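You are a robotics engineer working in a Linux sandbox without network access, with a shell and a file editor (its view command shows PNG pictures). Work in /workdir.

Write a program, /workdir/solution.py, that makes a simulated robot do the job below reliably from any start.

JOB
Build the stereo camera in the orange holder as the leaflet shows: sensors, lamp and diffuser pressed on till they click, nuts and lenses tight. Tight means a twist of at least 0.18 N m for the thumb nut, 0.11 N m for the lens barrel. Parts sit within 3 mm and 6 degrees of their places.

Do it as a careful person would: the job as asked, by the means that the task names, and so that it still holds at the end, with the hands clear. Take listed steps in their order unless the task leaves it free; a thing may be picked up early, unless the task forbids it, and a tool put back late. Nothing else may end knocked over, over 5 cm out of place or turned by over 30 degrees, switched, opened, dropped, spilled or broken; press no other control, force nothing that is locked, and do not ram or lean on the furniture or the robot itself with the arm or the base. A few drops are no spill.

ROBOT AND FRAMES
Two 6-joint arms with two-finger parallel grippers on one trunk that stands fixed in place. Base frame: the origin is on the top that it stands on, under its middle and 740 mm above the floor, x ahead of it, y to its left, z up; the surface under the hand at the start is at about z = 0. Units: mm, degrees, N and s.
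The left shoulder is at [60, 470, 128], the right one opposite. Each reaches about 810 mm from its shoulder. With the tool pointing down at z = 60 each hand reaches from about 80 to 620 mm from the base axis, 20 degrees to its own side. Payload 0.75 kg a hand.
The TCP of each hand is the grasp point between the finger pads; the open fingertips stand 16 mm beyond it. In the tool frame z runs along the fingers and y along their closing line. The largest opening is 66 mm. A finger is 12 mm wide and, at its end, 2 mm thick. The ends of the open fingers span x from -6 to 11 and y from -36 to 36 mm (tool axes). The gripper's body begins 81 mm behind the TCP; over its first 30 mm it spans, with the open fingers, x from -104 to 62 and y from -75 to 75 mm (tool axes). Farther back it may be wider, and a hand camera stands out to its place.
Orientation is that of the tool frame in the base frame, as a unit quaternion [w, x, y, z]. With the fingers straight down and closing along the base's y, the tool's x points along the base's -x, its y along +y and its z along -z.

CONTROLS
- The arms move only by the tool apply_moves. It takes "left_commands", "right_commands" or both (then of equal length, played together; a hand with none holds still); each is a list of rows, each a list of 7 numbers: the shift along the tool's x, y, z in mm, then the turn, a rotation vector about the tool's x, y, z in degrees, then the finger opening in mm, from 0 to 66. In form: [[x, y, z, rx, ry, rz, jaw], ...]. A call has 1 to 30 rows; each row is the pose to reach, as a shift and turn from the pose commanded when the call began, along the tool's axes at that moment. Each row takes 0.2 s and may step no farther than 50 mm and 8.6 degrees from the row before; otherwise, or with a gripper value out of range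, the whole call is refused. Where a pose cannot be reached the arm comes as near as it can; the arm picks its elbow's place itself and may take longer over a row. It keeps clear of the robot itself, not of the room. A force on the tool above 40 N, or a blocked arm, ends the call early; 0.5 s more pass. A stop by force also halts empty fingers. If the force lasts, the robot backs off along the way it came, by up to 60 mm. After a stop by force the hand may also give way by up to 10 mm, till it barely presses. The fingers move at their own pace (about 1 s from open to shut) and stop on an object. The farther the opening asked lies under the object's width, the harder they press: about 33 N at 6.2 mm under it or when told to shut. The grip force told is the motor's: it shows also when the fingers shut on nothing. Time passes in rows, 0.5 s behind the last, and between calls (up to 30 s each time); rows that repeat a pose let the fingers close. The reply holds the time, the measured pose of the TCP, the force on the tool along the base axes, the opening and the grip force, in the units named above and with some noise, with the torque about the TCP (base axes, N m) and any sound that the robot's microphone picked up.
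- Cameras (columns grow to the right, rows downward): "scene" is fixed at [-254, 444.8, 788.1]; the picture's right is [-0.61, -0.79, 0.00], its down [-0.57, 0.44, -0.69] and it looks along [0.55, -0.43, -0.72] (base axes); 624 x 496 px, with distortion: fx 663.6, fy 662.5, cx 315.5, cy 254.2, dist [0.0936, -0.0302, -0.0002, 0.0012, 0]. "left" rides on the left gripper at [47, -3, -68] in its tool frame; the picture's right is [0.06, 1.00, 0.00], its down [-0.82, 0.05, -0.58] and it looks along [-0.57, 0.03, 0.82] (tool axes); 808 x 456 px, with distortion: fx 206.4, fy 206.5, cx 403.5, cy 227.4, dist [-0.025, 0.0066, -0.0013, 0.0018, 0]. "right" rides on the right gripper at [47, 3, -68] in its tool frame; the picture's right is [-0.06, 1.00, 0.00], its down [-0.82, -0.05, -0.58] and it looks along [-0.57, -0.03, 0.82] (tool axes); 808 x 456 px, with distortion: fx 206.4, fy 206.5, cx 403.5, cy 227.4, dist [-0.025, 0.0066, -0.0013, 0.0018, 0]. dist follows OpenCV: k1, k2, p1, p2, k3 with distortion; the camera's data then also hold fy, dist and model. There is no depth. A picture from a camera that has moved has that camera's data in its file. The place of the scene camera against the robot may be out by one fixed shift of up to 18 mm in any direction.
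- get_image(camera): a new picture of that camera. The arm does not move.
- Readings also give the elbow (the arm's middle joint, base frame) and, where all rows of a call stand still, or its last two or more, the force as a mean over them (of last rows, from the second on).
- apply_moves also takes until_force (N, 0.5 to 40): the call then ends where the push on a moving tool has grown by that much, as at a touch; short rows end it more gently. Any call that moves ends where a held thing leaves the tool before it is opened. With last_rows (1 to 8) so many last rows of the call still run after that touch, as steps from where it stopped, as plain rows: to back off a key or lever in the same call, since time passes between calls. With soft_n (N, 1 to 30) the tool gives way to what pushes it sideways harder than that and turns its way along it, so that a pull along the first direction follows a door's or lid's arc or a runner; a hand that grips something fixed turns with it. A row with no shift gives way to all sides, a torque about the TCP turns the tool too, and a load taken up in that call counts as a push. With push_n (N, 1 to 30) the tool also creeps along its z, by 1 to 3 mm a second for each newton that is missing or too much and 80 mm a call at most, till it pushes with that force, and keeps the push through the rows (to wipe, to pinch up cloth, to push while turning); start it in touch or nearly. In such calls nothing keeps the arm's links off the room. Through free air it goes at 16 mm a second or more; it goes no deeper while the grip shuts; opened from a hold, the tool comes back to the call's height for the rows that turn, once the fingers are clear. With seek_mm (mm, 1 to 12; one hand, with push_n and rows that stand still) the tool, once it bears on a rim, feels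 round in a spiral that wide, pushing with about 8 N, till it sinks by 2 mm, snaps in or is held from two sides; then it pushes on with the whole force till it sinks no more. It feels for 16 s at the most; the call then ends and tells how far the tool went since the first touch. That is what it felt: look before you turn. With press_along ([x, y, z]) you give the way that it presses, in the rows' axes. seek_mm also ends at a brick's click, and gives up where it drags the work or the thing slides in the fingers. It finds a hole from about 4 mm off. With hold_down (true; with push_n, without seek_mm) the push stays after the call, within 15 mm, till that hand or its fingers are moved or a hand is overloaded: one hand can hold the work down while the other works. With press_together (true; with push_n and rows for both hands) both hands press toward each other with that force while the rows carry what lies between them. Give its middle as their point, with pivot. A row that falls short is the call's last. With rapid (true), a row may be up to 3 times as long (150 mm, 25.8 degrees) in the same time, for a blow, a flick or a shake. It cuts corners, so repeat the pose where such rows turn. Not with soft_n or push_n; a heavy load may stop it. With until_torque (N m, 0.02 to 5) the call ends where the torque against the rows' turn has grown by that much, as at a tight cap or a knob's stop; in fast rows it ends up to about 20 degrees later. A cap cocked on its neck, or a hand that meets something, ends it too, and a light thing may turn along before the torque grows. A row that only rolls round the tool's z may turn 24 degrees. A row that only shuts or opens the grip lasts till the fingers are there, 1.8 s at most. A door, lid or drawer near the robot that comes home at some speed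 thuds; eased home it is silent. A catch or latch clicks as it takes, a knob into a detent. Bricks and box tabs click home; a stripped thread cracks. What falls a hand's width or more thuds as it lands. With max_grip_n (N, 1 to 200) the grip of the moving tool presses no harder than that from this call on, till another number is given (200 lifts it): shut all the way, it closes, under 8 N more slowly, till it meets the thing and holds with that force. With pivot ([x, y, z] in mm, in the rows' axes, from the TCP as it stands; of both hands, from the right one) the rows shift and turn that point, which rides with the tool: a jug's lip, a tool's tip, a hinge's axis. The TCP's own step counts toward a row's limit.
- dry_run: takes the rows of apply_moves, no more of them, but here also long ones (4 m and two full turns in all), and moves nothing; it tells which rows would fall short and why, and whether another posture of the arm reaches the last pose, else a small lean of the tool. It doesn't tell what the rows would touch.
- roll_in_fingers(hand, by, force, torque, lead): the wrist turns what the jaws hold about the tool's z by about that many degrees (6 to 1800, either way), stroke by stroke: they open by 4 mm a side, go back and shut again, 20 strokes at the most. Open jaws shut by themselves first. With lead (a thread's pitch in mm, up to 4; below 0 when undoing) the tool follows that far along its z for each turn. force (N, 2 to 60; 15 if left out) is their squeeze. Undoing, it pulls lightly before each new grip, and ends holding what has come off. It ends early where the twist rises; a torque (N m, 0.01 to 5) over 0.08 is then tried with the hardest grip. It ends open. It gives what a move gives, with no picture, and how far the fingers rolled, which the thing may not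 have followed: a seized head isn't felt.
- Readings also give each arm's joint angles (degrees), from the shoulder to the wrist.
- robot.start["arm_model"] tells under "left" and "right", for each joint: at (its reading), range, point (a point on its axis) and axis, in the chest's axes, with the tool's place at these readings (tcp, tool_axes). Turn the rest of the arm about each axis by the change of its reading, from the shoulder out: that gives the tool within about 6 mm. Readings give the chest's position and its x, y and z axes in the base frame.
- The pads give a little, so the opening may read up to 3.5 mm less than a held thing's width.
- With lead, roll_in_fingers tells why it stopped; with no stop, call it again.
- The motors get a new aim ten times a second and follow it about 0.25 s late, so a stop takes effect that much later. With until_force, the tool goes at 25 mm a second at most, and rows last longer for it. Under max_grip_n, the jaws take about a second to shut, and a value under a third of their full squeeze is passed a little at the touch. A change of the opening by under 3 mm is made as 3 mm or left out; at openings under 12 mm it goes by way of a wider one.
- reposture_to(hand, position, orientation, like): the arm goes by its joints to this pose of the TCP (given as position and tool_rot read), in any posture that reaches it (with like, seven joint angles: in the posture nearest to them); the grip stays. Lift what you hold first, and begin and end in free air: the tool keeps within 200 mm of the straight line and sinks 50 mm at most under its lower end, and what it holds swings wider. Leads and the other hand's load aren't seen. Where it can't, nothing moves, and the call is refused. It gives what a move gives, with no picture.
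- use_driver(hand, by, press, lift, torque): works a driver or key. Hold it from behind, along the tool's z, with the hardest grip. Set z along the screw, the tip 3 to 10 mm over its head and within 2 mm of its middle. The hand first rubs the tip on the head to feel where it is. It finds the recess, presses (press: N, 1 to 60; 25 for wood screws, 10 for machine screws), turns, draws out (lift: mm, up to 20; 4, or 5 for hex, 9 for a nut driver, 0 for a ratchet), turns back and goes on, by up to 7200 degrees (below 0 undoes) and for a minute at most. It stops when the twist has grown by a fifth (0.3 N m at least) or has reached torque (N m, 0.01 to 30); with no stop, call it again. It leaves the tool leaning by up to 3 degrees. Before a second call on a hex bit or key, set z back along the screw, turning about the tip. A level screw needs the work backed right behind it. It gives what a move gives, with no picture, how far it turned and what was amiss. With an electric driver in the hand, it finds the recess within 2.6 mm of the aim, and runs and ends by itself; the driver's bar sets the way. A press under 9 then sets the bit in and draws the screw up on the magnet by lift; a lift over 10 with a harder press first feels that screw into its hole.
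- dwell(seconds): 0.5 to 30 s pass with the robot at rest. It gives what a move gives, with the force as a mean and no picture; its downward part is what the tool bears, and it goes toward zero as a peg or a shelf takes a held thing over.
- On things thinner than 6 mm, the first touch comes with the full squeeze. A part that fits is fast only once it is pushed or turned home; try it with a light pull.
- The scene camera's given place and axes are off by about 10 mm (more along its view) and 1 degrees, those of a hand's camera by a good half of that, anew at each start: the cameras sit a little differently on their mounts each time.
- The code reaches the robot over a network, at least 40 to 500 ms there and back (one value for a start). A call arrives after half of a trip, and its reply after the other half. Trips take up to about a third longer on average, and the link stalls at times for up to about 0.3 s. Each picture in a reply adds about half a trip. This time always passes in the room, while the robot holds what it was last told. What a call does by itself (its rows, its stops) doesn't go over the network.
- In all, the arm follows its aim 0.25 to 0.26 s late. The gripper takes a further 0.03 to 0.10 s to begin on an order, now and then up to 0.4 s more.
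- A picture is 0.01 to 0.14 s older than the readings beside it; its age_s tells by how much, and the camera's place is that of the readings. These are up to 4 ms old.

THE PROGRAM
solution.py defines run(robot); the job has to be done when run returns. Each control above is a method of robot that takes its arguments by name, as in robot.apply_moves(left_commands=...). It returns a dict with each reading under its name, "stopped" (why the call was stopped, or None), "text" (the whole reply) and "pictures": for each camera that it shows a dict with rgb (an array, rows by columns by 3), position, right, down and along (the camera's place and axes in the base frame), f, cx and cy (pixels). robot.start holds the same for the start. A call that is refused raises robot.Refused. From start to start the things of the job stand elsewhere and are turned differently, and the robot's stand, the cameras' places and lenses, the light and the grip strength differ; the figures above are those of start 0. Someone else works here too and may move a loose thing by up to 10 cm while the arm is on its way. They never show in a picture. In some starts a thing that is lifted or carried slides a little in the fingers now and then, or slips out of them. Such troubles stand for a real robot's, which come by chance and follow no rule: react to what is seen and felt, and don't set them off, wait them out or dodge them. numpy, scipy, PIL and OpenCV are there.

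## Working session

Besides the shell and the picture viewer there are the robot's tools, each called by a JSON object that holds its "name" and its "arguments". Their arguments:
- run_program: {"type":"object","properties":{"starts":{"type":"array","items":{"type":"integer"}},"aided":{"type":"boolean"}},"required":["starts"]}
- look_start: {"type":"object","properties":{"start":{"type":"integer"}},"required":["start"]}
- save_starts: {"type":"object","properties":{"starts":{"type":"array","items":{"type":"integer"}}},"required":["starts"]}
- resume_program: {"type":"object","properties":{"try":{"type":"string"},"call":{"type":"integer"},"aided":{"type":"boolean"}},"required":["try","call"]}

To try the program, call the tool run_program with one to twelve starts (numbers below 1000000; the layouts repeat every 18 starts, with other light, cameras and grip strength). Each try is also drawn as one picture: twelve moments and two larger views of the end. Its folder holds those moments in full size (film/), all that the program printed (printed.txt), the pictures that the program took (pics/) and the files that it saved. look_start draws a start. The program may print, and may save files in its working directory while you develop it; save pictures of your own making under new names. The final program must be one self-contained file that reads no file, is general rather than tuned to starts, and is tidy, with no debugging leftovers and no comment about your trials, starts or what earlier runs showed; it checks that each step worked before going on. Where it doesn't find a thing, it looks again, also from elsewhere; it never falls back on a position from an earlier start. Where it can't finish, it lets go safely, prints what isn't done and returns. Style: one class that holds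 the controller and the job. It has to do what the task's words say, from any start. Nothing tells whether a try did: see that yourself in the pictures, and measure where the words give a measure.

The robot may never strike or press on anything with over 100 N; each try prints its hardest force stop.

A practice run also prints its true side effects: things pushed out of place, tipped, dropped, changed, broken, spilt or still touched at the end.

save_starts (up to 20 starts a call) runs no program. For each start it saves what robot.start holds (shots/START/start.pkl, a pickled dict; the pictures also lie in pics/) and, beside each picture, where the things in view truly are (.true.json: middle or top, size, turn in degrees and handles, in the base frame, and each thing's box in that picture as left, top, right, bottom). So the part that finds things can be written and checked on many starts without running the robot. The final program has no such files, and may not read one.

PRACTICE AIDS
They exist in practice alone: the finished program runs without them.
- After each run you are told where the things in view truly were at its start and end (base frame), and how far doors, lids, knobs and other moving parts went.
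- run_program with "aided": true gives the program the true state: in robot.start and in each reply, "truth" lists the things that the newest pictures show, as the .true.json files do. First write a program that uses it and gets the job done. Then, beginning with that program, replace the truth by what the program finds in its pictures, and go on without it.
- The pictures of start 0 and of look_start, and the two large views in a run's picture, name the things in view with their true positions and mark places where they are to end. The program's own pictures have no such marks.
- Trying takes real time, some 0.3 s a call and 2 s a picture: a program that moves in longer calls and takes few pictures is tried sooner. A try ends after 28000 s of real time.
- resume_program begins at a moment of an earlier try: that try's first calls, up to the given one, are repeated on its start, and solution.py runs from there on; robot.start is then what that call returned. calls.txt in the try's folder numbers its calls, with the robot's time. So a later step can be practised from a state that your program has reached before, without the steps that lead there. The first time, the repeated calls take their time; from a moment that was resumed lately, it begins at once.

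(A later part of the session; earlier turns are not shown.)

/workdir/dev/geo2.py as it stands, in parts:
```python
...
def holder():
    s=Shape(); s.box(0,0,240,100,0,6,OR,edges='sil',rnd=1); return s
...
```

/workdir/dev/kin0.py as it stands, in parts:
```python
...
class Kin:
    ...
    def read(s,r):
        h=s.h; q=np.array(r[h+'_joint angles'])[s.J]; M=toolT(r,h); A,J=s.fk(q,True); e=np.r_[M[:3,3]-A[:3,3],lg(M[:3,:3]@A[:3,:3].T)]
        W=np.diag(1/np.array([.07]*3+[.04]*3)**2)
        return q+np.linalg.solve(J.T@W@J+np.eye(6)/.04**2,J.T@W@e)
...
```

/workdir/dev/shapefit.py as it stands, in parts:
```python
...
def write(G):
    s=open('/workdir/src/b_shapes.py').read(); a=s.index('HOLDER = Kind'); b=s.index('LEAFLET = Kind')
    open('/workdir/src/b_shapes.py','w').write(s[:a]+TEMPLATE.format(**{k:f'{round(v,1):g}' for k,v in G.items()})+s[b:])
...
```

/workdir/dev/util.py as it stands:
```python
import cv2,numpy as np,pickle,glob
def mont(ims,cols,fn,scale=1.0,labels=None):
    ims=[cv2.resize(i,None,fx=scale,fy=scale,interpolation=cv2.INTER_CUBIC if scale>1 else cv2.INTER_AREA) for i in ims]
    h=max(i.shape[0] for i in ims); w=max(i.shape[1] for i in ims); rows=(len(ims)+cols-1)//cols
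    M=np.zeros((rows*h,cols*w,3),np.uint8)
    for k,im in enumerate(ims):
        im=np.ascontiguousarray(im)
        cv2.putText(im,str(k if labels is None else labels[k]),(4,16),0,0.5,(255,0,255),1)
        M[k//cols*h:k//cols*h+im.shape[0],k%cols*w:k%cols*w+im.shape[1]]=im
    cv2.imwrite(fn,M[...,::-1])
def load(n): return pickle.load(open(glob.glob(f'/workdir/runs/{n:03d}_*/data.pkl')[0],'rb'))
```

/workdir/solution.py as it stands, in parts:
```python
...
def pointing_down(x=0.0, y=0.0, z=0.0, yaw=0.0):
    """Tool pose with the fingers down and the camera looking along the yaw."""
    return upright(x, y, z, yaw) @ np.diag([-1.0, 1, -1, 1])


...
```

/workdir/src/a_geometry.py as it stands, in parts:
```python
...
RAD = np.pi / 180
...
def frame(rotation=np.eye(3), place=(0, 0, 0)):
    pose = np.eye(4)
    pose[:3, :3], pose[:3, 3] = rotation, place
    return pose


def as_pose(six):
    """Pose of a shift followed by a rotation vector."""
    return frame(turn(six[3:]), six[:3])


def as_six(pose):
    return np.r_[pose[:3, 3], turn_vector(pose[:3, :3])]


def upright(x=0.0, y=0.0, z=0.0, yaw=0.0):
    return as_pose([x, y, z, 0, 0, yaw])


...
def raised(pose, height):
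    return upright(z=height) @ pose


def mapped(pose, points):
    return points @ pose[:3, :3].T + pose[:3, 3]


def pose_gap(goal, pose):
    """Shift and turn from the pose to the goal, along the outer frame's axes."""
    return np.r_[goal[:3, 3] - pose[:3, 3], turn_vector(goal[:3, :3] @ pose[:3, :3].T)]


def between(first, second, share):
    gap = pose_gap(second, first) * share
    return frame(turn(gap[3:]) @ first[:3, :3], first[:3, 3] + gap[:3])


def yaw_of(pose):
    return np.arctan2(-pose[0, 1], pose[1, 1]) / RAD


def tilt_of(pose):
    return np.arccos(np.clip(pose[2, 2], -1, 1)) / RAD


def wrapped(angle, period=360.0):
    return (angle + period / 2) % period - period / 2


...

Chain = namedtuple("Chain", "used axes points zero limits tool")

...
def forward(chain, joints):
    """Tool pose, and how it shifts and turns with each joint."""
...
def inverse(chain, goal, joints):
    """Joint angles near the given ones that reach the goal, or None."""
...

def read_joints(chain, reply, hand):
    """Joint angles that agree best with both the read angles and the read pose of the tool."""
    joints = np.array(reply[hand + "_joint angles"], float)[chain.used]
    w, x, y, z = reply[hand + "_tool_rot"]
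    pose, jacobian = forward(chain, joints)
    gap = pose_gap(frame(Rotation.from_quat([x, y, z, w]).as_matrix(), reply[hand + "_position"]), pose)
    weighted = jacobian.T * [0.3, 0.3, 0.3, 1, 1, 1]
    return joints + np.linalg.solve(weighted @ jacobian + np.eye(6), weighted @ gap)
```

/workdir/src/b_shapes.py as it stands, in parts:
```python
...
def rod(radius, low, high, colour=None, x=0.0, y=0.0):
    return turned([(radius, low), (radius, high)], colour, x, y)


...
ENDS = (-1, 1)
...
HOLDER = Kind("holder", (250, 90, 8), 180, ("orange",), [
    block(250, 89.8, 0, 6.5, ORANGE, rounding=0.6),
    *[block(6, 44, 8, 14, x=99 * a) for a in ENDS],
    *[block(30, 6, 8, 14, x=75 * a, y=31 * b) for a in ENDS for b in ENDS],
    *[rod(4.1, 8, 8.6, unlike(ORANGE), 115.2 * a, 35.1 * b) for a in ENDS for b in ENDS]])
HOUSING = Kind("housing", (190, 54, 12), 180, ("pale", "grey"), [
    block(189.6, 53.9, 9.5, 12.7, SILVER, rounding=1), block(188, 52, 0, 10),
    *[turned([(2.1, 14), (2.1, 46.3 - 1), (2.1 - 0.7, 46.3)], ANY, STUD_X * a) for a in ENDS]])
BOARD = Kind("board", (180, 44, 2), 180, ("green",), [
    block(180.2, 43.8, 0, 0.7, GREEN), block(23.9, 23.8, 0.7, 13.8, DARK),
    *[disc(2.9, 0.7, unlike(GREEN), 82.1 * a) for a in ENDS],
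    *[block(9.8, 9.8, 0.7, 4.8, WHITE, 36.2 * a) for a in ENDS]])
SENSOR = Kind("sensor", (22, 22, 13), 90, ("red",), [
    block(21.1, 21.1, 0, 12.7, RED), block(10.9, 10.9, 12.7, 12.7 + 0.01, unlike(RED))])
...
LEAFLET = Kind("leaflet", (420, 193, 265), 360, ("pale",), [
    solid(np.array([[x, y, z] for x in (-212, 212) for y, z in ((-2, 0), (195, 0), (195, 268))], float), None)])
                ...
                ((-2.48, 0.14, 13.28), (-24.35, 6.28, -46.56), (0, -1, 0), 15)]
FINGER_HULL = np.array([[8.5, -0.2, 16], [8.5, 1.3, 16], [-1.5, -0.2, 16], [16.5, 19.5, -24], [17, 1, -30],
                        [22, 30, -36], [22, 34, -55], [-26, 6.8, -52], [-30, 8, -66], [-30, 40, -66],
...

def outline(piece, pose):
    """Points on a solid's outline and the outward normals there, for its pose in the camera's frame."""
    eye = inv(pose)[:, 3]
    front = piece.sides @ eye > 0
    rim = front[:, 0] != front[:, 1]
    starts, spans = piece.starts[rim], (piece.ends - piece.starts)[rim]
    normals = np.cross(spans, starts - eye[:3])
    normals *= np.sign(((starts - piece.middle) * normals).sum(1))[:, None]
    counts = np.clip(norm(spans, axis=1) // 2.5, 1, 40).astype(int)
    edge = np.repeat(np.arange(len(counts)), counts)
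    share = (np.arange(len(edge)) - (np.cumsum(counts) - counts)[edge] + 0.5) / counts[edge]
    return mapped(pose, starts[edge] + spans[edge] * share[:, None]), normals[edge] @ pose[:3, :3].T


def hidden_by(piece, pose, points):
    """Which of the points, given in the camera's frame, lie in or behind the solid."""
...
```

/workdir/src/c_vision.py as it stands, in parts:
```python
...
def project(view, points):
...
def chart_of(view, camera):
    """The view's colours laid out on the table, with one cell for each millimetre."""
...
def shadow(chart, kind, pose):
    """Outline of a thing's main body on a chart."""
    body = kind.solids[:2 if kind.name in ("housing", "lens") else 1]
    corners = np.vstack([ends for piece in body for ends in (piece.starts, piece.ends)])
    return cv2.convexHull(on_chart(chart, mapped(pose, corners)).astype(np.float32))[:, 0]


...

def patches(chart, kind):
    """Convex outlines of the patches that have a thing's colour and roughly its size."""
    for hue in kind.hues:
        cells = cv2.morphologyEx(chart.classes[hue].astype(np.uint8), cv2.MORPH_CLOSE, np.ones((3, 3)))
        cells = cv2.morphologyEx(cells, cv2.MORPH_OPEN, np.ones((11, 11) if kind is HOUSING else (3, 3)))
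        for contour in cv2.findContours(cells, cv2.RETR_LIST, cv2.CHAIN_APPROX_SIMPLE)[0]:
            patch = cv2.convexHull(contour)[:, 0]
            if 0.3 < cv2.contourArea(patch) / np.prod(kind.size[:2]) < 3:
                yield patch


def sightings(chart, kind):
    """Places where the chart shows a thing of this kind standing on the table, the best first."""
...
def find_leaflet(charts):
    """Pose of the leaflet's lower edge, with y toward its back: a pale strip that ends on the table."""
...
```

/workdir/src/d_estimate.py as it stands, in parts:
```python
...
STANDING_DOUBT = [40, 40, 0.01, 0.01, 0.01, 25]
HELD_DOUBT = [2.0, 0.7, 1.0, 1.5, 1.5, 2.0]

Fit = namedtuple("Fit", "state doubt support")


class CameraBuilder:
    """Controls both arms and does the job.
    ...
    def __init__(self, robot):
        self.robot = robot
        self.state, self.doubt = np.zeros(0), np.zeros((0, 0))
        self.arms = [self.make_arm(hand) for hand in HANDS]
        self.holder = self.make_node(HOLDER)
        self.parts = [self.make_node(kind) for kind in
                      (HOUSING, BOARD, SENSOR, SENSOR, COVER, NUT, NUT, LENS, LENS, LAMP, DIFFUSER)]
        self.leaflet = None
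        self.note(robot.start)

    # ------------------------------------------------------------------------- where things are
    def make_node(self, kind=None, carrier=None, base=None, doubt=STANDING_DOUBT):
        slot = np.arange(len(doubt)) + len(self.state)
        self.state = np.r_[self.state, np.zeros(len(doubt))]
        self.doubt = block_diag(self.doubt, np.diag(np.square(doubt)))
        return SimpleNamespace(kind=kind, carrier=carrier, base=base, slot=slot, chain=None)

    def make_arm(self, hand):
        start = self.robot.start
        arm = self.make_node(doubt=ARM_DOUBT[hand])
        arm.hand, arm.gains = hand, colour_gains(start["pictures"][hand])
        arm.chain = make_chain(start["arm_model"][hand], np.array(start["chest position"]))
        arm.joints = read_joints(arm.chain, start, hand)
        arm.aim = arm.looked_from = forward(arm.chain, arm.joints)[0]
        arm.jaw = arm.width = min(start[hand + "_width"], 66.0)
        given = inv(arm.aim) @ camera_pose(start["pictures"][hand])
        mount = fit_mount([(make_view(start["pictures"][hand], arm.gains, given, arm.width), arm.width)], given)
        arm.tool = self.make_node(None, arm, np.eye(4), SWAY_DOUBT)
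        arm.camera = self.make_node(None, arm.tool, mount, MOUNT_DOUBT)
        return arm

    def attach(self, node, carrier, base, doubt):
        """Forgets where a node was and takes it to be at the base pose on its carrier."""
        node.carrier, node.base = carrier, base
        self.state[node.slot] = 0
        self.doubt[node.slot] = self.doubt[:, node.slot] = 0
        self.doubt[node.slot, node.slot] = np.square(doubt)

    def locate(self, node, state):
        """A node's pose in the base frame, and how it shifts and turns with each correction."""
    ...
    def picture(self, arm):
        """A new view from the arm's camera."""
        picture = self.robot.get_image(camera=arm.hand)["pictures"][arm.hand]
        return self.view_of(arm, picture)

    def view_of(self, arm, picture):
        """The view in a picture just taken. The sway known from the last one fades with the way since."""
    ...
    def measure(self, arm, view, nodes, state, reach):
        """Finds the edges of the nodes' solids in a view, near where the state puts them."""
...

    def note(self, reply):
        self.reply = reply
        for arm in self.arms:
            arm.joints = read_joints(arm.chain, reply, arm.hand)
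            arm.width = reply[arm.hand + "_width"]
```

```bash
cd /workdir; python3 - <<'E'
s=open('src/a_geometry.py').read()
s=s.replace('''def read_joints(''','''def reach(chain, goal):
    """Joint angles within the limits that reach the goal with the wrist above the tool, or None."""
    foot, joints = chain.points[0], chain.zero.copy()
    swing = wrapped(bearing(goal[:3, 3] - foot) - bearing(chain.tool[:3, 3] - foot))
    joints[0] += swing * chain.axes[0, 2]
    joints[5] = wrapped(joints[5] + (yaw_of(goal) - yaw_of(chain.tool) - swing) * chain.axes[5, 2])
    joints = inverse(chain, goal, joints)
    if joints is None or joints[2] < LEAST_BEND or np.any(np.abs(joints - chain.limits.mean(1)) > np.ptp(chain.limits, axis=1) / 2 - 6):
        return None
    return joints


def radius_of(chain, pose):
    return norm((pose[:3, 3] - chain.points[0])[:2])


def droop(chain, joints):
    """How far the arm's weight turns each joint beyond its command."""
    return np.array([0, 0.0043 * (radius_of(chain, forward(chain, joints)[0]) - 115), 0.35, 0, 0, 0])


def stickiness(chain, joints):
    """How far each joint trails its command for friction."""
    return np.array([0.15, 0.3 + 0.0021 * radius_of(chain, forward(chain, joints)[0]), 0.5, 0.3, 0.35, 0.3])


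def read_joints(''')
s=s.replace('''def tilt_of''','''def bearing(vector):
    return np.arctan2(vector[1], vector[0]) / RAD


def tilt_of''')
s=s.replace('''Chain = namedtuple''','''LEAST_BEND = 21

Chain = namedtuple''')
open('src/a_geometry.py','w').write(s)

s=open('src/b_shapes.py').read()
s=s.replace('''def outline(piece''','''TIP = 16.0

# The robot's mast and the feet of its arms.
FIXTURES = [rod(62, 0, 900), *[rod(108, 0, 60, x=60, y=470 * a) for a in ENDS]]


def hand_points(opening):
    """Points spread over the outside of the fingers and the gripper's body, in the tool's frame."""
    fingers = [[x, side * (opening / 2 + y), z] for side in ENDS for x, y, z in
               ((-2, 2, TIP), (9, 2, TIP), (-6, 7, 4), (11, 7, 4), (-11, 13, -9), (14, 13, -9), (-20, 24, -34), (19, 24, -34))]
    ring = [[x, 75 * side] for x in np.linspace(-104, 62, 8) for side in ENDS]
    ring += [[x, y] for x in (-104, 62) for y in np.linspace(-50, 50, 5)]
    return np.array(fingers + [[70, 20 * side, -55] for side in ENDS] + [[*xy, z] for xy in ring for z in (-81, -125)])


def outline(piece''')
s=s.replace('''FINGER_HULL''','''FINGER_HULL''').replace(''']])


TIP''',''']])
TIP''')
open('src/b_shapes.py','w').write(s)
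s=open('src/d_estimate.py').read()
s=s.replace('''        arm.jaw = arm.width''','''        arm.bias, arm.adrift = np.zeros(6), True
        arm.jaw = arm.width''')
s=s.replace('''Fit = namedtuple("Fit", "state doubt support")
''','''SHAKE = np.array([0.6, 3, -1.5, 1, -1.2, 1.2])
CLEAR_HEIGHT = 115.0

Fit = namedtuple("Fit", "state doubt support")
''')
s=s[:s.index('    def note(')].rstrip()+'\n'
open('src/d_estimate.py','w').write(s)
E
cat > src/e_motion.py <<'E'

    # ---------------------------------------------------------------------------- moving an arm

    def note(self, reply):
        self.reply = reply
        for arm in self.arms:
            arm.joints = read_joints(arm.chain, reply, arm.hand)
            arm.width = reply[arm.hand + "_width"]

    def call(self, control, **arguments):
        self.note(getattr(self.robot, control)(**arguments))
        return self.reply

    def joints_for(self, arm, pose):
        """Joint readings at which the tool truly has the pose, or None if it is out of reach."""
        error = self.state[arm.slot]
        joints = reach(arm.chain, upright(*-error[6:]) @ pose @ inv(as_pose(self.state[arm.tool.slot])))
        return None if joints is None else joints - error[:6]

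    def pose_at(self, arm, joints):
        error = self.state[arm.slot]
        return upright(*error[6:]) @ forward(arm.chain, joints + error[:6])[0] @ as_pose(self.state[arm.tool.slot])

    def send(self, arm, aims, **options):
        """Plays commanded tool poses, one a row. Tells whether all of them were played."""
        for first in range(0, len(aims), 30):
            batch = aims[first:first + 30]
            rows = [[*map(float, as_six(inv(arm.aim) @ aim)), float(arm.jaw)] for aim in batch]
            reply = self.call("apply_moves", **{arm.hand + "_commands": rows}, **options)
            arm.aim = batch[-1]
            whole = not reply["stopped"] and not any("out of reach" in key for key in reply)
            if not whole or "push_n" in options:
                self.lose_aim(arm)
            if not whole:
                return False
        return True

    def lose_aim(self, arm):
        """After a control that steers by itself, the commanded pose can only be guessed."""
        arm.aim, arm.adrift = self.aim_for(arm, arm.joints), True

    def aim_for(self, arm, joints):
        return forward(arm.chain, joints - droop(arm.chain, joints) + arm.bias)[0]

    def regain_aim(self, arm):
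        """Commands the pose that the arm stands in outright, so that the command is known again."""
        arm.bias = np.zeros(6)
        aim = self.aim_for(arm, arm.joints)
        x, y, z, w = map(float, Rotation.from_matrix(aim[:3, :3]).as_quat())
        like = np.zeros(7)
        like[arm.chain.used] = arm.joints
        try:
            self.call("reposture_to", hand=arm.hand, position=aim[:3, 3].tolist(), orientation=[w, x, y, z],
                      like=like.tolist())
        except self.robot.Refused:
            return
        arm.aim, arm.adrift = aim, False

    def follow(self, arm, path, **options):
        """Moves through joint angles, one set a row, leading each moving joint by its friction."""
        path = np.array(path)
        ways = np.diff(path, axis=0, prepend=[arm.joints])
        moving = np.abs(ways).sum(0) > 0.08
        led = [joints + stickiness(arm.chain, joints) * np.sign(way) * moving for joints, way in zip(path, ways)]
        aims = [self.aim_for(arm, joints) for joints in [*led, led[-1], led[-1], path[-1]]]
        return self.send(arm, in_rows(arm.aim, aims), **options)

    def glide(self, arm, pose, pace=12.0, **options):
        """Moves the tool along a straight line, by about the pace in each row."""
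        start = self.pose(arm.tool)
        count = int(norm(pose_gap(pose, start) / [1, 1, 1, 0.4, 0.4, 0.4]) / pace) + 2
        path = [self.joints_for(arm, between(start, pose, k / count)) for k in range(1, count + 1)]
        path = list(itertools.takewhile(lambda joints: joints is not None, path))
        return bool(path) and self.follow(arm, path, **options) and len(path) == count

    def shake(self, arm, joints, strength=1.0):
        """Rocks the joints about their goal, ever less, so that friction leaves them close to it."""
        rocked = [joints + SHAKE * strength * (-1) ** k * (1 - k / 15) for k in range(12)]
        return self.send(arm, in_rows(arm.aim, [self.aim_for(arm, step) for step in [joints, *rocked, joints]]))

    def nudge(self, arm, pose, across=0.6, up=1.0, yaw=0.6, tries=4):
        """Brings the tool to a pose close by, within the given tolerances. Tells whether it got there."""
        for attempt in range(tries + 1):
            gap, goal = pose_gap(pose, self.pose(arm.tool)), self.joints_for(arm, pose)
            if norm(gap[:2]) < across and abs(gap[2]) < up and abs(gap[5]) < yaw:
                return True
            if goal is None or attempt == tries or not self.follow(arm, [(arm.joints + goal) / 2, goal]):
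                return False
            arm.bias += np.clip(0.5 * (goal - arm.joints), -0.3, 0.3)
        return False

    def obstacles(self, ignored=()):
        """Face planes, in the base frame, of all that the hand has to keep clear of."""
        planes = [piece.planes for piece in FIXTURES]
        for node in [self.leaflet, self.holder, *self.parts]:
            if node.base is not None and not self.hand_of(node) and not any(node is other for other in ignored):
                into = inv(self.pose(node))
                planes += [piece.planes @ into for piece in node.kind.solids if piece.reach > 9]
        return planes

    def hand_of(self, part):
        return next((arm for arm in self.arms if part.carrier is arm.tool), None)

    def held_by(self, arm):
        return next((part for part in self.parts if part.carrier is arm.tool), None)

    def hull_of(self, arm):
        """Points on the hand and on the underside of what it holds, in the tool's frame."""
        part, points = self.held_by(arm), hand_points(arm.jaw if arm.jaw > 0 else arm.width)
        if part is None:
            return points
        length, width, _ = part.kind.size
        underside = [[x, side * width / 2, 0] for x in np.linspace(-length / 2, length / 2, 7) for side in ENDS]
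        return np.vstack([points, mapped(inv(self.pose(arm.tool)) @ self.pose(part), np.array(underside))])

    def within_reach(self, arm, pose, radius=600.0):
        """The pose, drawn toward the shoulder to the given radius and as far as it takes to reach it."""
        pose, foot = pose.copy(), arm.chain.points[0, :2]
        way = pose[:2, 3] - foot
        for distance in np.arange(min(radius, norm(way)), 0, -10):
            pose[:2, 3] = foot + way * distance / norm(way)
            if self.joints_for(arm, pose) is not None:
                return pose
        return None

    def above(self, arm, pose, height):
        """The pose raised toward the height, as far as the arm reaches."""
        poses = (raised(pose, rise) for rise in np.arange(height - pose[2, 3], 0, -8))
        return next((higher for higher in poses if self.joints_for(arm, higher) is not None), pose)

    def routes(self, arm, goal):
        """Ways to the goal as joint angles at their corners: up, across and down, ever more roundabout."""
        start = self.pose(arm.tool)
        low = max(CLEAR_HEIGHT, min(start[2, 3], goal[2, 3]))
        if norm(pose_gap(goal, start)[[0, 1, 5]]) < 30:
            yield [self.joints_for(arm, goal)]
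        for height, radius in ((low, 600), (low, 420), (low + 50, 320), (low + 100, 240)):
            ends = [self.above(arm, pose, height) for pose in (start, goal)]
            inner = [self.within_reach(arm, raised(pose, max(height - pose[2, 3], 0)), radius) for pose in ends]
            corners = [self.joints_for(arm, pose) for pose in (ends[0], *inner, ends[1], goal) if pose is not None]
            yield [joints for joints in corners if joints is not None]

    def travel(self, arm, goal):
        """Takes the hand to a pose by the first way that keeps clear of everything."""
        if self.joints_for(arm, goal) is None:
            return False
        if arm.adrift:
            self.regain_aim(arm)
        obstacles, hull, best = self.obstacles(), self.hull_of(arm), (-np.inf, None)
        wanted = min(20, *(clearance(obstacles, mapped(pose, hull)) - 2 for pose in (self.pose(arm.tool), goal)))
        for corners in self.routes(arm, goal):
            path = joint_path(arm.chain, [arm.joints, *corners])
            room = clearance(obstacles, np.vstack([mapped(self.pose_at(arm, joints), hull) for joints in path]))
            if room > best[0]:
                best = room, path
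            if room >= wanted:
                break
        return self.follow(arm, best[1])

    def set_jaw(self, arm, opening):
        arm.jaw = opening
        self.send(arm, [arm.aim])
E
cat >> src/a_geometry.py <<'E'


def joint_path(chain, corners):
    """Joint angles for each row of a way through the corners, slow near each of them."""
    path = []
    for start, end in zip(corners, corners[1:]):
        shift = norm(pose_gap(forward(chain, end)[0], forward(chain, start)[0])[:3])
        roll = abs(end[5] - start[5]) + abs(end[0] - start[0])
        if max(shift, roll) > 1:
            count = int(max(shift / 30, roll / 6.5)) + 2
            shares = np.arange(1, count + 1) / count
            path += [start + (end - start) * (share - np.sin(2 * np.pi * share) / 20) for share in shares]
    return path or [corners[-1]]


def in_rows(start, aims):
    """The commanded poses, with more between them where a step would be too long for one row."""
    rows = []
    for last, aim in zip([start, *aims], aims):
        gap = pose_gap(aim, last)
        count = int(max(norm(gap[:3]) / 48, norm(gap[3:]) / 8.3)) + 1
        rows += [between(last, aim, k / count) for k in range(1, count + 1)]
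    return rows


def clearance(obstacles, points):
    """A lower bound on the distance from the points to convex obstacles, each given by its face planes."""
    return min((points @ planes[:, :3].T + planes[:, 3]).max(1).min() for planes in obstacles)
E
sed -i 's/self.leaflet = None/self.leaflet = self.make_node(LEAFLET)/' src/d_estimate.py
```

```text
(no output)
```

```bash
cd /workdir; python3 - <<'E'
s=open('src/c_vision.py').read()
s=s.replace('''def patches(''','''def is_bare(chart, kind, pose):
    """Whether the chart shows nothing but table where a thing should stand."""
    corners = shadow(chart, kind, pose).round().astype(np.int32)
    expected = cv2.fillPoly(np.zeros(chart.seen.shape, np.uint8), [corners], 1) > 0
    return (expected & chart.classes["table"]).sum() > 0.8 * cv2.contourArea(corners)


def patches(''')
open('src/c_vision.py','w').write(s)
s=open('src/d_estimate.py').read()
s=s.replace('''        self.note(robot.start)
''','''        self.decoys = []
        self.note(robot.start)
''').replace("slot=slot, chain=None)","slot=slot, chain=None, score=0.0)")
s=s.replace('''CLEAR_HEIGHT = 115.0
''','''CLEAR_HEIGHT = 115.0

# Places (x, y toward the arm's own side, z, yaw toward that side) from which a hand looks over the table.
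OVERVIEW = [(440, 300, 230, 0), (250, 230, 250, 0), (50, 240, 250, 0)]
SECOND_LOOKS = [(470, 440, 210, 20), (270, 450, 210, 0), (300, 90, 210, -30), (170, 120, 210, -70), (20, 290, 210, -80),
                (400, 220, 220, -60), (330, 330, 210, 80)]
PARKING = (230, 400, 190, 0)

# How a part is held: the fingertips' height over its underside, its width there, and the tool's yaws to it.
Grip = namedtuple("Grip", "tips width yaws")
ALL_ROUND = range(0, 360, 15)
GRIPS = dict(housing=Grip(3, 54, (0, 180)), board=Grip(4.5, 24, (90, 270)), sensor=Grip(3.5, 21.5, (0, 90, 180, 270)),
             cover=Grip(6, 54, (0, 180)), nut=Grip(3, 24.5, ALL_ROUND), lens=Grip(13, 27, ALL_ROUND),
             lamp=Grip(4, 17.5, ALL_ROUND), diffuser=Grip(3, 18, ALL_ROUND))
''')
open('src/d_estimate.py','w').write(s)
E
cat > src/f_find.py <<'E'

    # ---------------------------------------------------------------------------- finding things

    def look(self, arm, wanted=(), view=None, state=None):
        """Fits the assembly, what the hand holds and the wanted parts to a view; gives each one's support.

        The fit is kept only if all wanted parts are where it puts them.
        """
        view = view or self.picture(arm)
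        nodes = [node for node in [self.holder, *self.parts] if node.base is not None and (
            self.is_built(node) or node.carrier is arm.tool or any(node is other for other in wanted))]
        fit = self.fit(arm, view, nodes, self.state if state is None else state)
        for node, support in zip(nodes, fit.support):
            node.support = support
        if any(node.support < LEAST_SUPPORT for node in wanted):
            return False
        self.state, self.doubt = fit.state, fit.doubt
        return True

    def is_built(self, node):
        return node is self.holder or node.carrier is not None and self.is_built(node.carrier)

    def sight_holder(self, arm, view):
        """Looks for the holder in a view and, if it is there, learns the arm's errors from it."""
        found = sightings(chart_of(view, self.pose(arm.camera)), HOLDER)
        if not found or found[0].score < 0.8 or found[0].seen < 0.7:
            return
        first, state = self.holder.base is None, self.state.copy()
        if first:
            self.attach(self.holder, None, found[0].pose, STANDING_DOUBT)
        x, y, *_, yaw = as_six(inv(self.holder.base) @ found[0].pose)
        state[self.holder.slot] = x, y, 0, 0, 0, wrapped(yaw, 180)
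        if self.look(arm, [self.holder], view, state):
            arm.oriented = True
        elif first:
            self.holder.base = None

    def is_plausible(self, chart, kind, pose):
        """Whether a loose part could stand at the pose and be seen there."""
        spot = pose[None, :3, 3] + [0, 0, 5]
        fixed = [piece.planes for piece in FIXTURES] + [HOLDER.solids[0].planes @ inv(self.pose(self.holder))]
        behind = self.leaflet.base is not None and hidden_by(
            LEAFLET.solids[0], upright(*-chart.eye) @ self.leaflet.base, spot - chart.eye)[0]
        known = any(name == kind.name and norm(place - spot) < 20 for name, place in self.decoys)
        return clearance(fixed, spot) > 4 and not behind and not known

    def take_stock(self, chart):
        """Updates from a chart where the loose parts stand."""
        loose = [part for part in self.parts if part.carrier is None]
        for part in loose:
            if part.base is not None and is_bare(chart, part.kind, self.pose(part)):
                part.base, part.score = None, 0.0
        kinds = {part.kind.name: part.kind for part in loose}.values()
        found = [(sighting, kind) for kind in kinds for sighting in sightings(chart, kind)
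                 if self.is_plausible(chart, kind, sighting.pose)]
        updated = []
        for sighting, kind in sorted(found, key=lambda entry: -entry[0].score):
            near = [part for part in loose if part.base is not None and norm(
                (self.pose(part) - sighting.pose)[:2, 3]) < (max(40, kind.size[0] / 2) if part.kind is kind else 22)]
            same = [part for part in near if part.kind is kind]
            rivals = [part for part in near if part.kind is not kind]
            part = min(same or [part for part in loose if part.kind is kind], key=lambda part: part.score)
            needed = max([part.score - 0.12 * bool(same), *(rival.score for rival in rivals)])
            if sighting.score > needed and not any(part is other for other in updated):
                for rival in rivals:
                    rival.base, rival.score = None, 0.0
                self.attach(part, None, sighting.pose, STANDING_DOUBT)
                part.score, part.seen_in = sighting.score, chart
                updated.append(part)

    def side_pose(self, arm, x, y, z, yaw):
        side = np.sign(arm.chain.points[0, 1])
        return self.within_reach(arm, pointing_down(x, y * side, z, yaw * side))

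    def survey(self):
        """Finds the holder, the leaflet and the parts, and learns both arms' errors on the way."""
        shots = []
        for stop in [None, *OVERVIEW, *SECOND_LOOKS]:
            if len(shots) > 2 * len(OVERVIEW) and all(arm.oriented for arm in self.arms):
                break
            for arm in self.arms:
                if stop:
                    self.travel(arm, self.side_pose(arm, *stop))
                view = self.picture(arm) if stop else self.view_of(arm, self.robot.start["pictures"][arm.hand])
                self.sight_holder(arm, view)
                shots.append((arm, view, arm.joints))
        if self.holder.base is None:
            return False
        charts = [chart_of(view, self.pose_at(arm, joints) @ arm.camera.base) for arm, view, joints in shots]
        leaflet = find_leaflet(charts)
        if leaflet.score > 0.2:
            self.attach(self.leaflet, None, leaflet.pose, STANDING_DOUBT)
        for chart in charts:
            self.take_stock(chart)
        return True

    def make_room(self, arm):
        """Takes the other hand out of the way."""
        for other in self.arms:
            parking = self.side_pose(other, *PARKING)
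            if other is not arm and norm((self.pose(other.tool) - parking)[:3, 3]) > 60:
                self.travel(other, parking)

    def viewpoint(self, arm, pose, height):
        """A clear pose from which the camera looks down on a place, near the hand's present yaw."""
        obstacles, hull, present = self.obstacles(), self.hull_of(arm), yaw_of(self.pose(arm.tool))
        for rise, change in itertools.product((0, 40, 90), (0, 30, -30, 60, -60, 90, -90, 135, -135, 180)):
            goal = self.within_reach(arm, pointing_down(*pose[:2, 3], height + rise, present + change) @ upright(-15))
            if goal is not None and clearance(obstacles, mapped(goal, hull)) > 25 and abs(self.joints_for(arm, goal)[5]) < 140:
                return goal
        return None

    def inspect(self, arm, part):
        """Looks at a loose part from above and measures its pose. Tells whether it was there."""
        for height in (170, 210) if part.kind.size[0] > 50 else (CLEAR_HEIGHT, 170):
            expected = self.pose(part)
            goal = self.viewpoint(arm, expected, height)
            if goal is None or not self.travel(arm, goal):
                continue
            view = self.picture(arm)
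            chart = chart_of(view, self.pose(arm.camera))
            part.score = 0.0
            self.take_stock(chart)
            if part.base is None:
                return False
            for twist in (0, 30, 60) if part.kind is SENSOR else (0,):
                self.attach(part, None, self.pose(part) @ upright(yaw=twist), STANDING_DOUBT)
                if part.score > 0 and self.look(arm, [part], view):
                    return True
        self.decoys.append((part.kind.name, self.pose(part)[:3, 3]))
        part.base, part.score = None, 0.0
        return False
E
cat > src/g_pick.py <<'E'

    # --------------------------------------------------------------------------- taking a part

    def choose_grasp(self, arm, kind, pose, ignored=()):
        """The best tool pose for holding a part that has the pose, or None if the arm has none."""
        grip, present = GRIPS[kind.name], arm.joints[5]
        obstacles, hull, options = self.obstacles(ignored), hand_points(min(grip.width + 14, 66)), []
        for yaw in grip.yaws:
            grasp = pose @ pointing_down(0, 0, grip.tips + TIP, yaw)
            room = clearance(obstacles, mapped(grasp, hull))
            joints = self.joints_for(arm, raised(grasp, kind.size[2] + 15)) if room > 1 else None
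            if joints is not None and self.joints_for(arm, grasp) is not None:
                options.append((min(room, 20) - 0.03 * abs(joints[5] - present) - 0.02 * abs(joints[5]), grasp))
        return max(options, key=lambda option: option[0])[1] if options else None

    def pick(self, arm, part):
        """Takes a part that was just measured off the table. Tells whether the hand holds it."""
        grip = GRIPS[part.kind.name]
        grasp = self.choose_grasp(arm, part.kind, self.pose(part), [part])
        if grasp is None:
            return False
        on_part, rise = inv(self.pose(part)) @ grasp, part.kind.size[2] + 12 if part.kind is not BOARD else 25
        arm.jaw = min(grip.width + 14, 66)
        if not self.travel(arm, raised(grasp, rise)):
            return False
        self.attach(part, None, self.pose(part), [3, 3, 0.01, 0.01, 0.01, 3 if part.kind.period else 0.01])
        if not self.look(arm, [part]):
            return False
        grasp = self.pose(part) @ on_part
        self.nudge(arm, raised(grasp, rise), across=1.5, up=5, yaw=2, tries=2)
        self.glide(arm, raised(grasp, 2), pace=6)
        if self.nudge(arm, grasp, across=0.9, up=0.9, yaw=1.5, tries=5) or norm(pose_gap(grasp, self.pose(arm.tool))[:3]) < 2.2:
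            self.set_jaw(arm, 0)
        if not -4.5 < arm.width - grip.width < 2.5:
            self.let_go(arm, grip.width + 14)
            return False
        hold = inv(self.pose(arm.tool)) @ self.pose(part)
        centred = upright(hold[0, 3], 0, hold[2, 3]) @ frame(inv(on_part)[:3, :3])
        self.attach(part, arm.tool, centred, HELD_DOUBT if part.kind.period else [*HELD_DOUBT[:5], 0.01])
        self.glide(arm, self.above(arm, self.pose(arm.tool), 60), pace=8)
        return True

    def let_go(self, arm, opening):
        """Opens the fingers and draws them straight up."""
        self.set_jaw(arm, min(opening, 66))
        here = self.pose(arm.tool)
        self.glide(arm, self.above(arm, here, max(here[2, 3] + 35, 90)), pace=8)
E
sed -i 's/arm.bias, arm.adrift = np.zeros(6), True/arm.bias, arm.adrift, arm.oriented = np.zeros(6), True, False/; s/^CLEAR_HEIGHT = 115.0/CLEAR_HEIGHT = 115.0\nLEAST_SUPPORT = 0.55/' src/d_estimate.py
cat > dev/wrap.py <<'E'


# ================= development wrapper =================
import pickle, time, os, glob, io, sys
np.set_printoptions(precision=2, suppress=True, linewidth=220)
KINDS = {k.name: k for k in list(globals().values()) if isinstance(k, Kind)}
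class Pk(pickle.Pickler):
    def persistent_id(s, o):
        if isinstance(o, Kind): return ('kind', o.name)
        if isinstance(o, Chain): return ('chain', tuple(o))
        if isinstance(o, Chart): return ('none', 0)
class Up(pickle.Unpickler):
    def persistent_load(s, p): return KINDS[p[1]] if p[0] == 'kind' else Chain(*p[1]) if p[0] == 'chain' else None
class Spy:
    def __init__(s, robot, n=0): s.r = robot; s.n = n; s.start = robot.start; s.Refused = robot.Refused; s.truth = robot.start.get('truth'); s.f = open('log.txt', 'w'); s.t = 0
    def __getattr__(s, name):
        def f(**k):
            r = getattr(s.r, name)(**k); s.n += 1; s.truth = r.get('truth') or s.truth; s.t = r.get('time_s', s.t)
            if name == 'get_image': s.pic = r['pictures'][k['camera']]
            else:
                known = ('position', 'tool_rot', 'wrist_force', 'ft_torque', 'width', 'finger_force', 'joint angles', 'elbow', 'mean force', 'axes', 'time_s', 'stopped', 'text', 'pictures', 'truth', 'z of')
                ex = {a: b for a, b in r.items() if not a.endswith(known)}
                if ex or r.get('stopped'): s.log('   *', name, {a: b for a, b in k.items() if 'commands' not in a}, r.get('stopped'), ex)
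            return r
        return f
    def log(s, *a): print(f'{s.n} {s.t:.0f}s', *a, file=s.f, flush=True)
class Dev(CameraBuilder):
    def __init__(s, robot, mark=None):
        if mark:
            s.__dict__.update(Up(open('/workdir/runs/' + mark, 'rb')).load()); s.robot = Spy(robot, s.calls); s.note(robot.start)
        else: CameraBuilder.__init__(s, Spy(robot))
        s.log = s.robot.log; s.records = []
    def mark(s, name):
        s.calls = s.robot.n
        Pk(open(f'{s.robot.n}.pkl', 'wb')).dump({k: v for k, v in s.__dict__.items() if k not in ('robot', 'log', 'records')}); s.log('MARK', name)
    def fit(s, arm, view, nodes, state):
        F = CameraBuilder.fit(s, arm, view, nodes, state); cam = s.locate(arm.camera, F.state)[0]
        s.log('  fit', arm.hand[0], 'd', pose_gap(s.locate(arm.tool, F.state)[0], s.pose(arm.tool)).round(1), *[f'{n.kind.name[:4]}:{q:.2f}' for n, q in zip(nodes, F.support) if q > 0 or n.carrier is arm.tool])
        e = s.measure(arm, view, nodes, F.state, 2)
        rec = dict(n=s.robot.n, hand=arm.hand, rgb=np.clip(view.rgb, 0, 255).astype(np.uint8), view=(view.focal, view.centre, view.distortion, np.packbits(view.covered)), joints=arm.joints, tool=s.locate(arm.tool, F.state)[0], cam=cam, sway=F.state[arm.tool.slot],
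                   items=[(n.kind.name, inv(cam) @ s.locate(n, F.state)[0], q) for n, q in zip(nodes, F.support)], truth=s.robot.truth,
                   dots=None if e is None else (project(view, e.points), e.sharp & (np.abs(e.distance) < 1)))
        pickle.dump(rec, open(f'fit{s.robot.n:04d}.pkl', 'wb'))
        return F
    def state_of(s, arm):
        r = s.reply; h = arm.hand
        return f"F{np.array(r[h+'_wrist_force']).round()} w{arm.width} g{r[h+'_finger_force']}"
def traced(name):
    def f(s, *a, **k):
        r = getattr(CameraBuilder, name)(s, *a, **k); arm = a[0] if a and hasattr(a[0], 'hand') else None; ex = []
        for x in a[1:] if arm else a:
            if isinstance(x, np.ndarray) and x.shape == (4, 4) and arm: ex += [x[:3, 3].round(), 'gap', pose_gap(x, s.pose(arm.tool)).round(1)]
            elif hasattr(x, 'kind'): ex += [x.kind.name, None if x.base is None else as_six(inv(s.pose(x.carrier)) @ s.pose(x) if x.carrier is None or s.is_built(x) else inv(s.pose(x)) @ s.pose(x.carrier) @ np.diag([-1, 1, -1, 1])).round(1)]
            elif isinstance(x, Kind): ex += [x.name]
            elif isinstance(x, (int, float)): ex += [round(x, 1)]
        s.log(name, arm.hand[0] if arm else '', *ex, '->', r if isinstance(r, (bool, np.bool_, type(None), float, str)) else '.', s.state_of(arm) if arm and name not in ('travel', 'inspect') else ''); return r
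    setattr(Dev, name, f)
for name in 'travel glide nudge inspect pick set_jaw survey settle install fetch relay put_down lower press screw verify search step'.split():
    if hasattr(CameraBuilder, name): traced(name)
E
cat > dev/exp7.py <<'E'
def run(robot):
    c=Dev(robot); c.survey()
    for p in c.parts: c.log(p.kind.name,round(p.score,2),None if p.base is None else as_six(c.pose(p))[[0,1,5]].round())
    c.log(c.state[c.arms[0].slot],c.state[c.arms[1].slot],as_six(c.pose(c.holder))); c.mark('survey')
    arm=c.arms[0]; p=c.parts[0]; c.make_room(arm)
    c.inspect(arm,p) and c.pick(arm,p); c.look(arm,[p]); c.mark('held')
    seat=c.pose(c.holder)@upright(z=8); g=c.choose_grasp(arm,HOUSING,seat,[c.holder])
    c.travel(arm,c.above(arm,g,90)); c.look(arm,[p]); c.log(as_six(inv(c.pose(arm.tool))@c.pose(p))); c.mark('hover')
E
cat > build.sh <<'E'
#!/bin/bash
cd /workdir; cat src/[a-z]_*.py "$@" > solution.py; python3 -m py_compile solution.py
E
cat > dev/show.py <<'E'
import sys,pickle,glob,cv2,numpy as np
from util import mont
# show.py run x0,y0,w,h zoom cols n1 n2 ...
d=glob.glob(f'/workdir/runs/{sys.argv[1]}*')[0]; x,y,w,h=map(int,sys.argv[2].split(',')); z=float(sys.argv[3]); ims=[]; L=[]
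for n in sys.argv[5:]:
    dd=d
    if ':' in n: dd=glob.glob(f'/workdir/runs/{n.split(":")[0]}*')[0]; n=n.split(':')[1]
    r=pickle.load(open(f'{dd}/fit{int(n.rstrip("r")):04d}.pkl','rb')); im=cv2.resize(r['rgb'][y:y+h,x:x+w],None,fx=z,fy=z,interpolation=cv2.INTER_CUBIC)
    if r['dots'] and not n.endswith('r'):
        for u,g in zip(*r['dots']): cv2.circle(im,tuple(np.round((u-[x,y])*z+(z-1)/2).astype(int)),1,(0,255,0) if g else (255,0,255),-1)
    ims.append(im); L.append(n)
mont(ims,int(sys.argv[4]),'/workdir/v/a.png',labels=L)
E
chmod +x build.sh; ./build.sh dev/wrap.py dev/exp7.py
```

```text
(no output)
```

{"name": "run_program", "arguments": {"starts": [1], "aided": true}}

```text
start 1: the program crashed; ended at 45 s after 22 calls; force stops 0; side effects: none; picture: runs/009_start1/film.png
truly, at the start (base frame, mm): camera housing middle [47.0, 264.0, 24.0], turned -12.0 degrees; camera board middle [339.0, 405.0, 8.0], turned -62.0 degrees; camera cover middle [477.0, -189.0, 15.0], turned 112.0 degrees; image sensor middle [510.0, 521.0, 7.0], turned 117.0 degrees; thumb nut middle [275.0, 280.0, 6.0], turned 168.0 degrees; lens barrel middle [259.0, -265.0, 14.0], turned -164.0 degrees; image sensor middle [277.0, 192.0, 7.0], turned -141.0 degrees; thumb nut middle [247.0, 87.0, 6.0], turned -35.0 degrees; lens barrel middle [155.0, 132.0, 14.0], turned -11.0 degrees; fill lamp middle [237.0, -108.0, 11.0], turned -178.0 degrees; lamp diffuser middle [229.0, -26.0, 8.0], turned 26.0 degrees; camera leaflet middle [534.0, 234.0, 133.0], turned -94.0 degrees
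truly, at the end (base frame, mm): camera housing middle [47.0, 264.0, 24.0], turned -12.0 degrees; camera board middle [339.0, 405.0, 8.0], turned -62.0 degrees; camera cover middle [477.0, -189.0, 15.0], turned 112.0 degrees; image sensor middle [510.0, 521.0, 7.0], turned 117.0 degrees; thumb nut middle [275.0, 280.0, 6.0], turned 168.0 degrees; lens barrel middle [259.0, -265.0, 14.0], turned -164.0 degrees; image sensor middle [277.0, 192.0, 7.0], turned -141.0 degrees; thumb nut middle [247.0, 87.0, 6.0], turned -35.0 degrees; lens barrel middle [155.0, 132.0, 14.0], turned -11.0 degrees; fill lamp middle [237.0, -108.0, 11.0], turned -178.0 degrees; lamp diffuser middle [229.0, -26.0, 8.0], turned 26.0 degrees; camera leaflet middle [534.0, 234.0, 133.0], turned -94.0 degrees
Traceback (most recent call last):
  File "solution.py", line 1147, in run
    c.travel(arm,c.above(arm,g,90)); c.look(arm,[p]); c.log(as_six(inv(c.pose(arm.tool))@c.pose(p))); c.mark('hover')
                                                                                         ~~~~~~^^^
  File "solution.py", line 672, in pose
    return self.locate(node, self.state)[0]
           ~~~~~~~~~~~^^^^^^^^^^^^^^^^^^
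  File "solution.py", line 666, in locate
    pose = outer @ node.base @ as_pose(error)
           ~~~~~~^~~~~~~~~~~
ValueError: matmul: Input operand 1 does not have enough dimensions (has 0, gufunc core with signature (n?,k),(k,m?)->(n?,m?) requires 1)
```

```bash
cd /workdir && ls && wc -l src/*.py dev/*.py && cat build.sh
```

```text
__pycache__
build.sh
dev
pics
runs
shots
solution.py
src
start0
v
   198 src/a_geometry.py
   142 src/b_shapes.py
   235 src/c_vision.py
   164 src/d_estimate.py
   162 src/e_motion.py
   132 src/f_find.py
    47 src/g_pick.py
    46 dev/base0.py
    14 dev/chk1.py
     7 dev/chk2.py
    15 dev/dyn1.py
    19 dev/dyn2.py
    13 dev/exp1.py
    41 dev/exp2.py
    17 dev/exp3.py
    23 dev/exp4.py
    14 dev/exp5.py
    37 dev/exp6.py
     8 dev/exp7.py
    18 dev/fing.py
    67 dev/fing2.py
    21 dev/geo1.py
     8 dev/geo2.py
    72 dev/geo3.py
    27 dev/kin0.py
    24 dev/kin1.py
    13 dev/lib.py
    24 dev/mont.py
   127 dev/shape0.py
    73 dev/shapefit.py
    12 dev/show.py
    26 dev/t_det.py
    22 dev/t_det2.py
    18 dev/t_fit.py
    21 dev/t_fit2.py
     9 dev/t_hold.py
    11 dev/util.py
    45 dev/vis0.py
    59 dev/wrap.py
  2031 total
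#!/bin/bash
cd /workdir; cat src/[a-z]_*.py "$@" > solution.py; python3 -m py_compile solution.py
```

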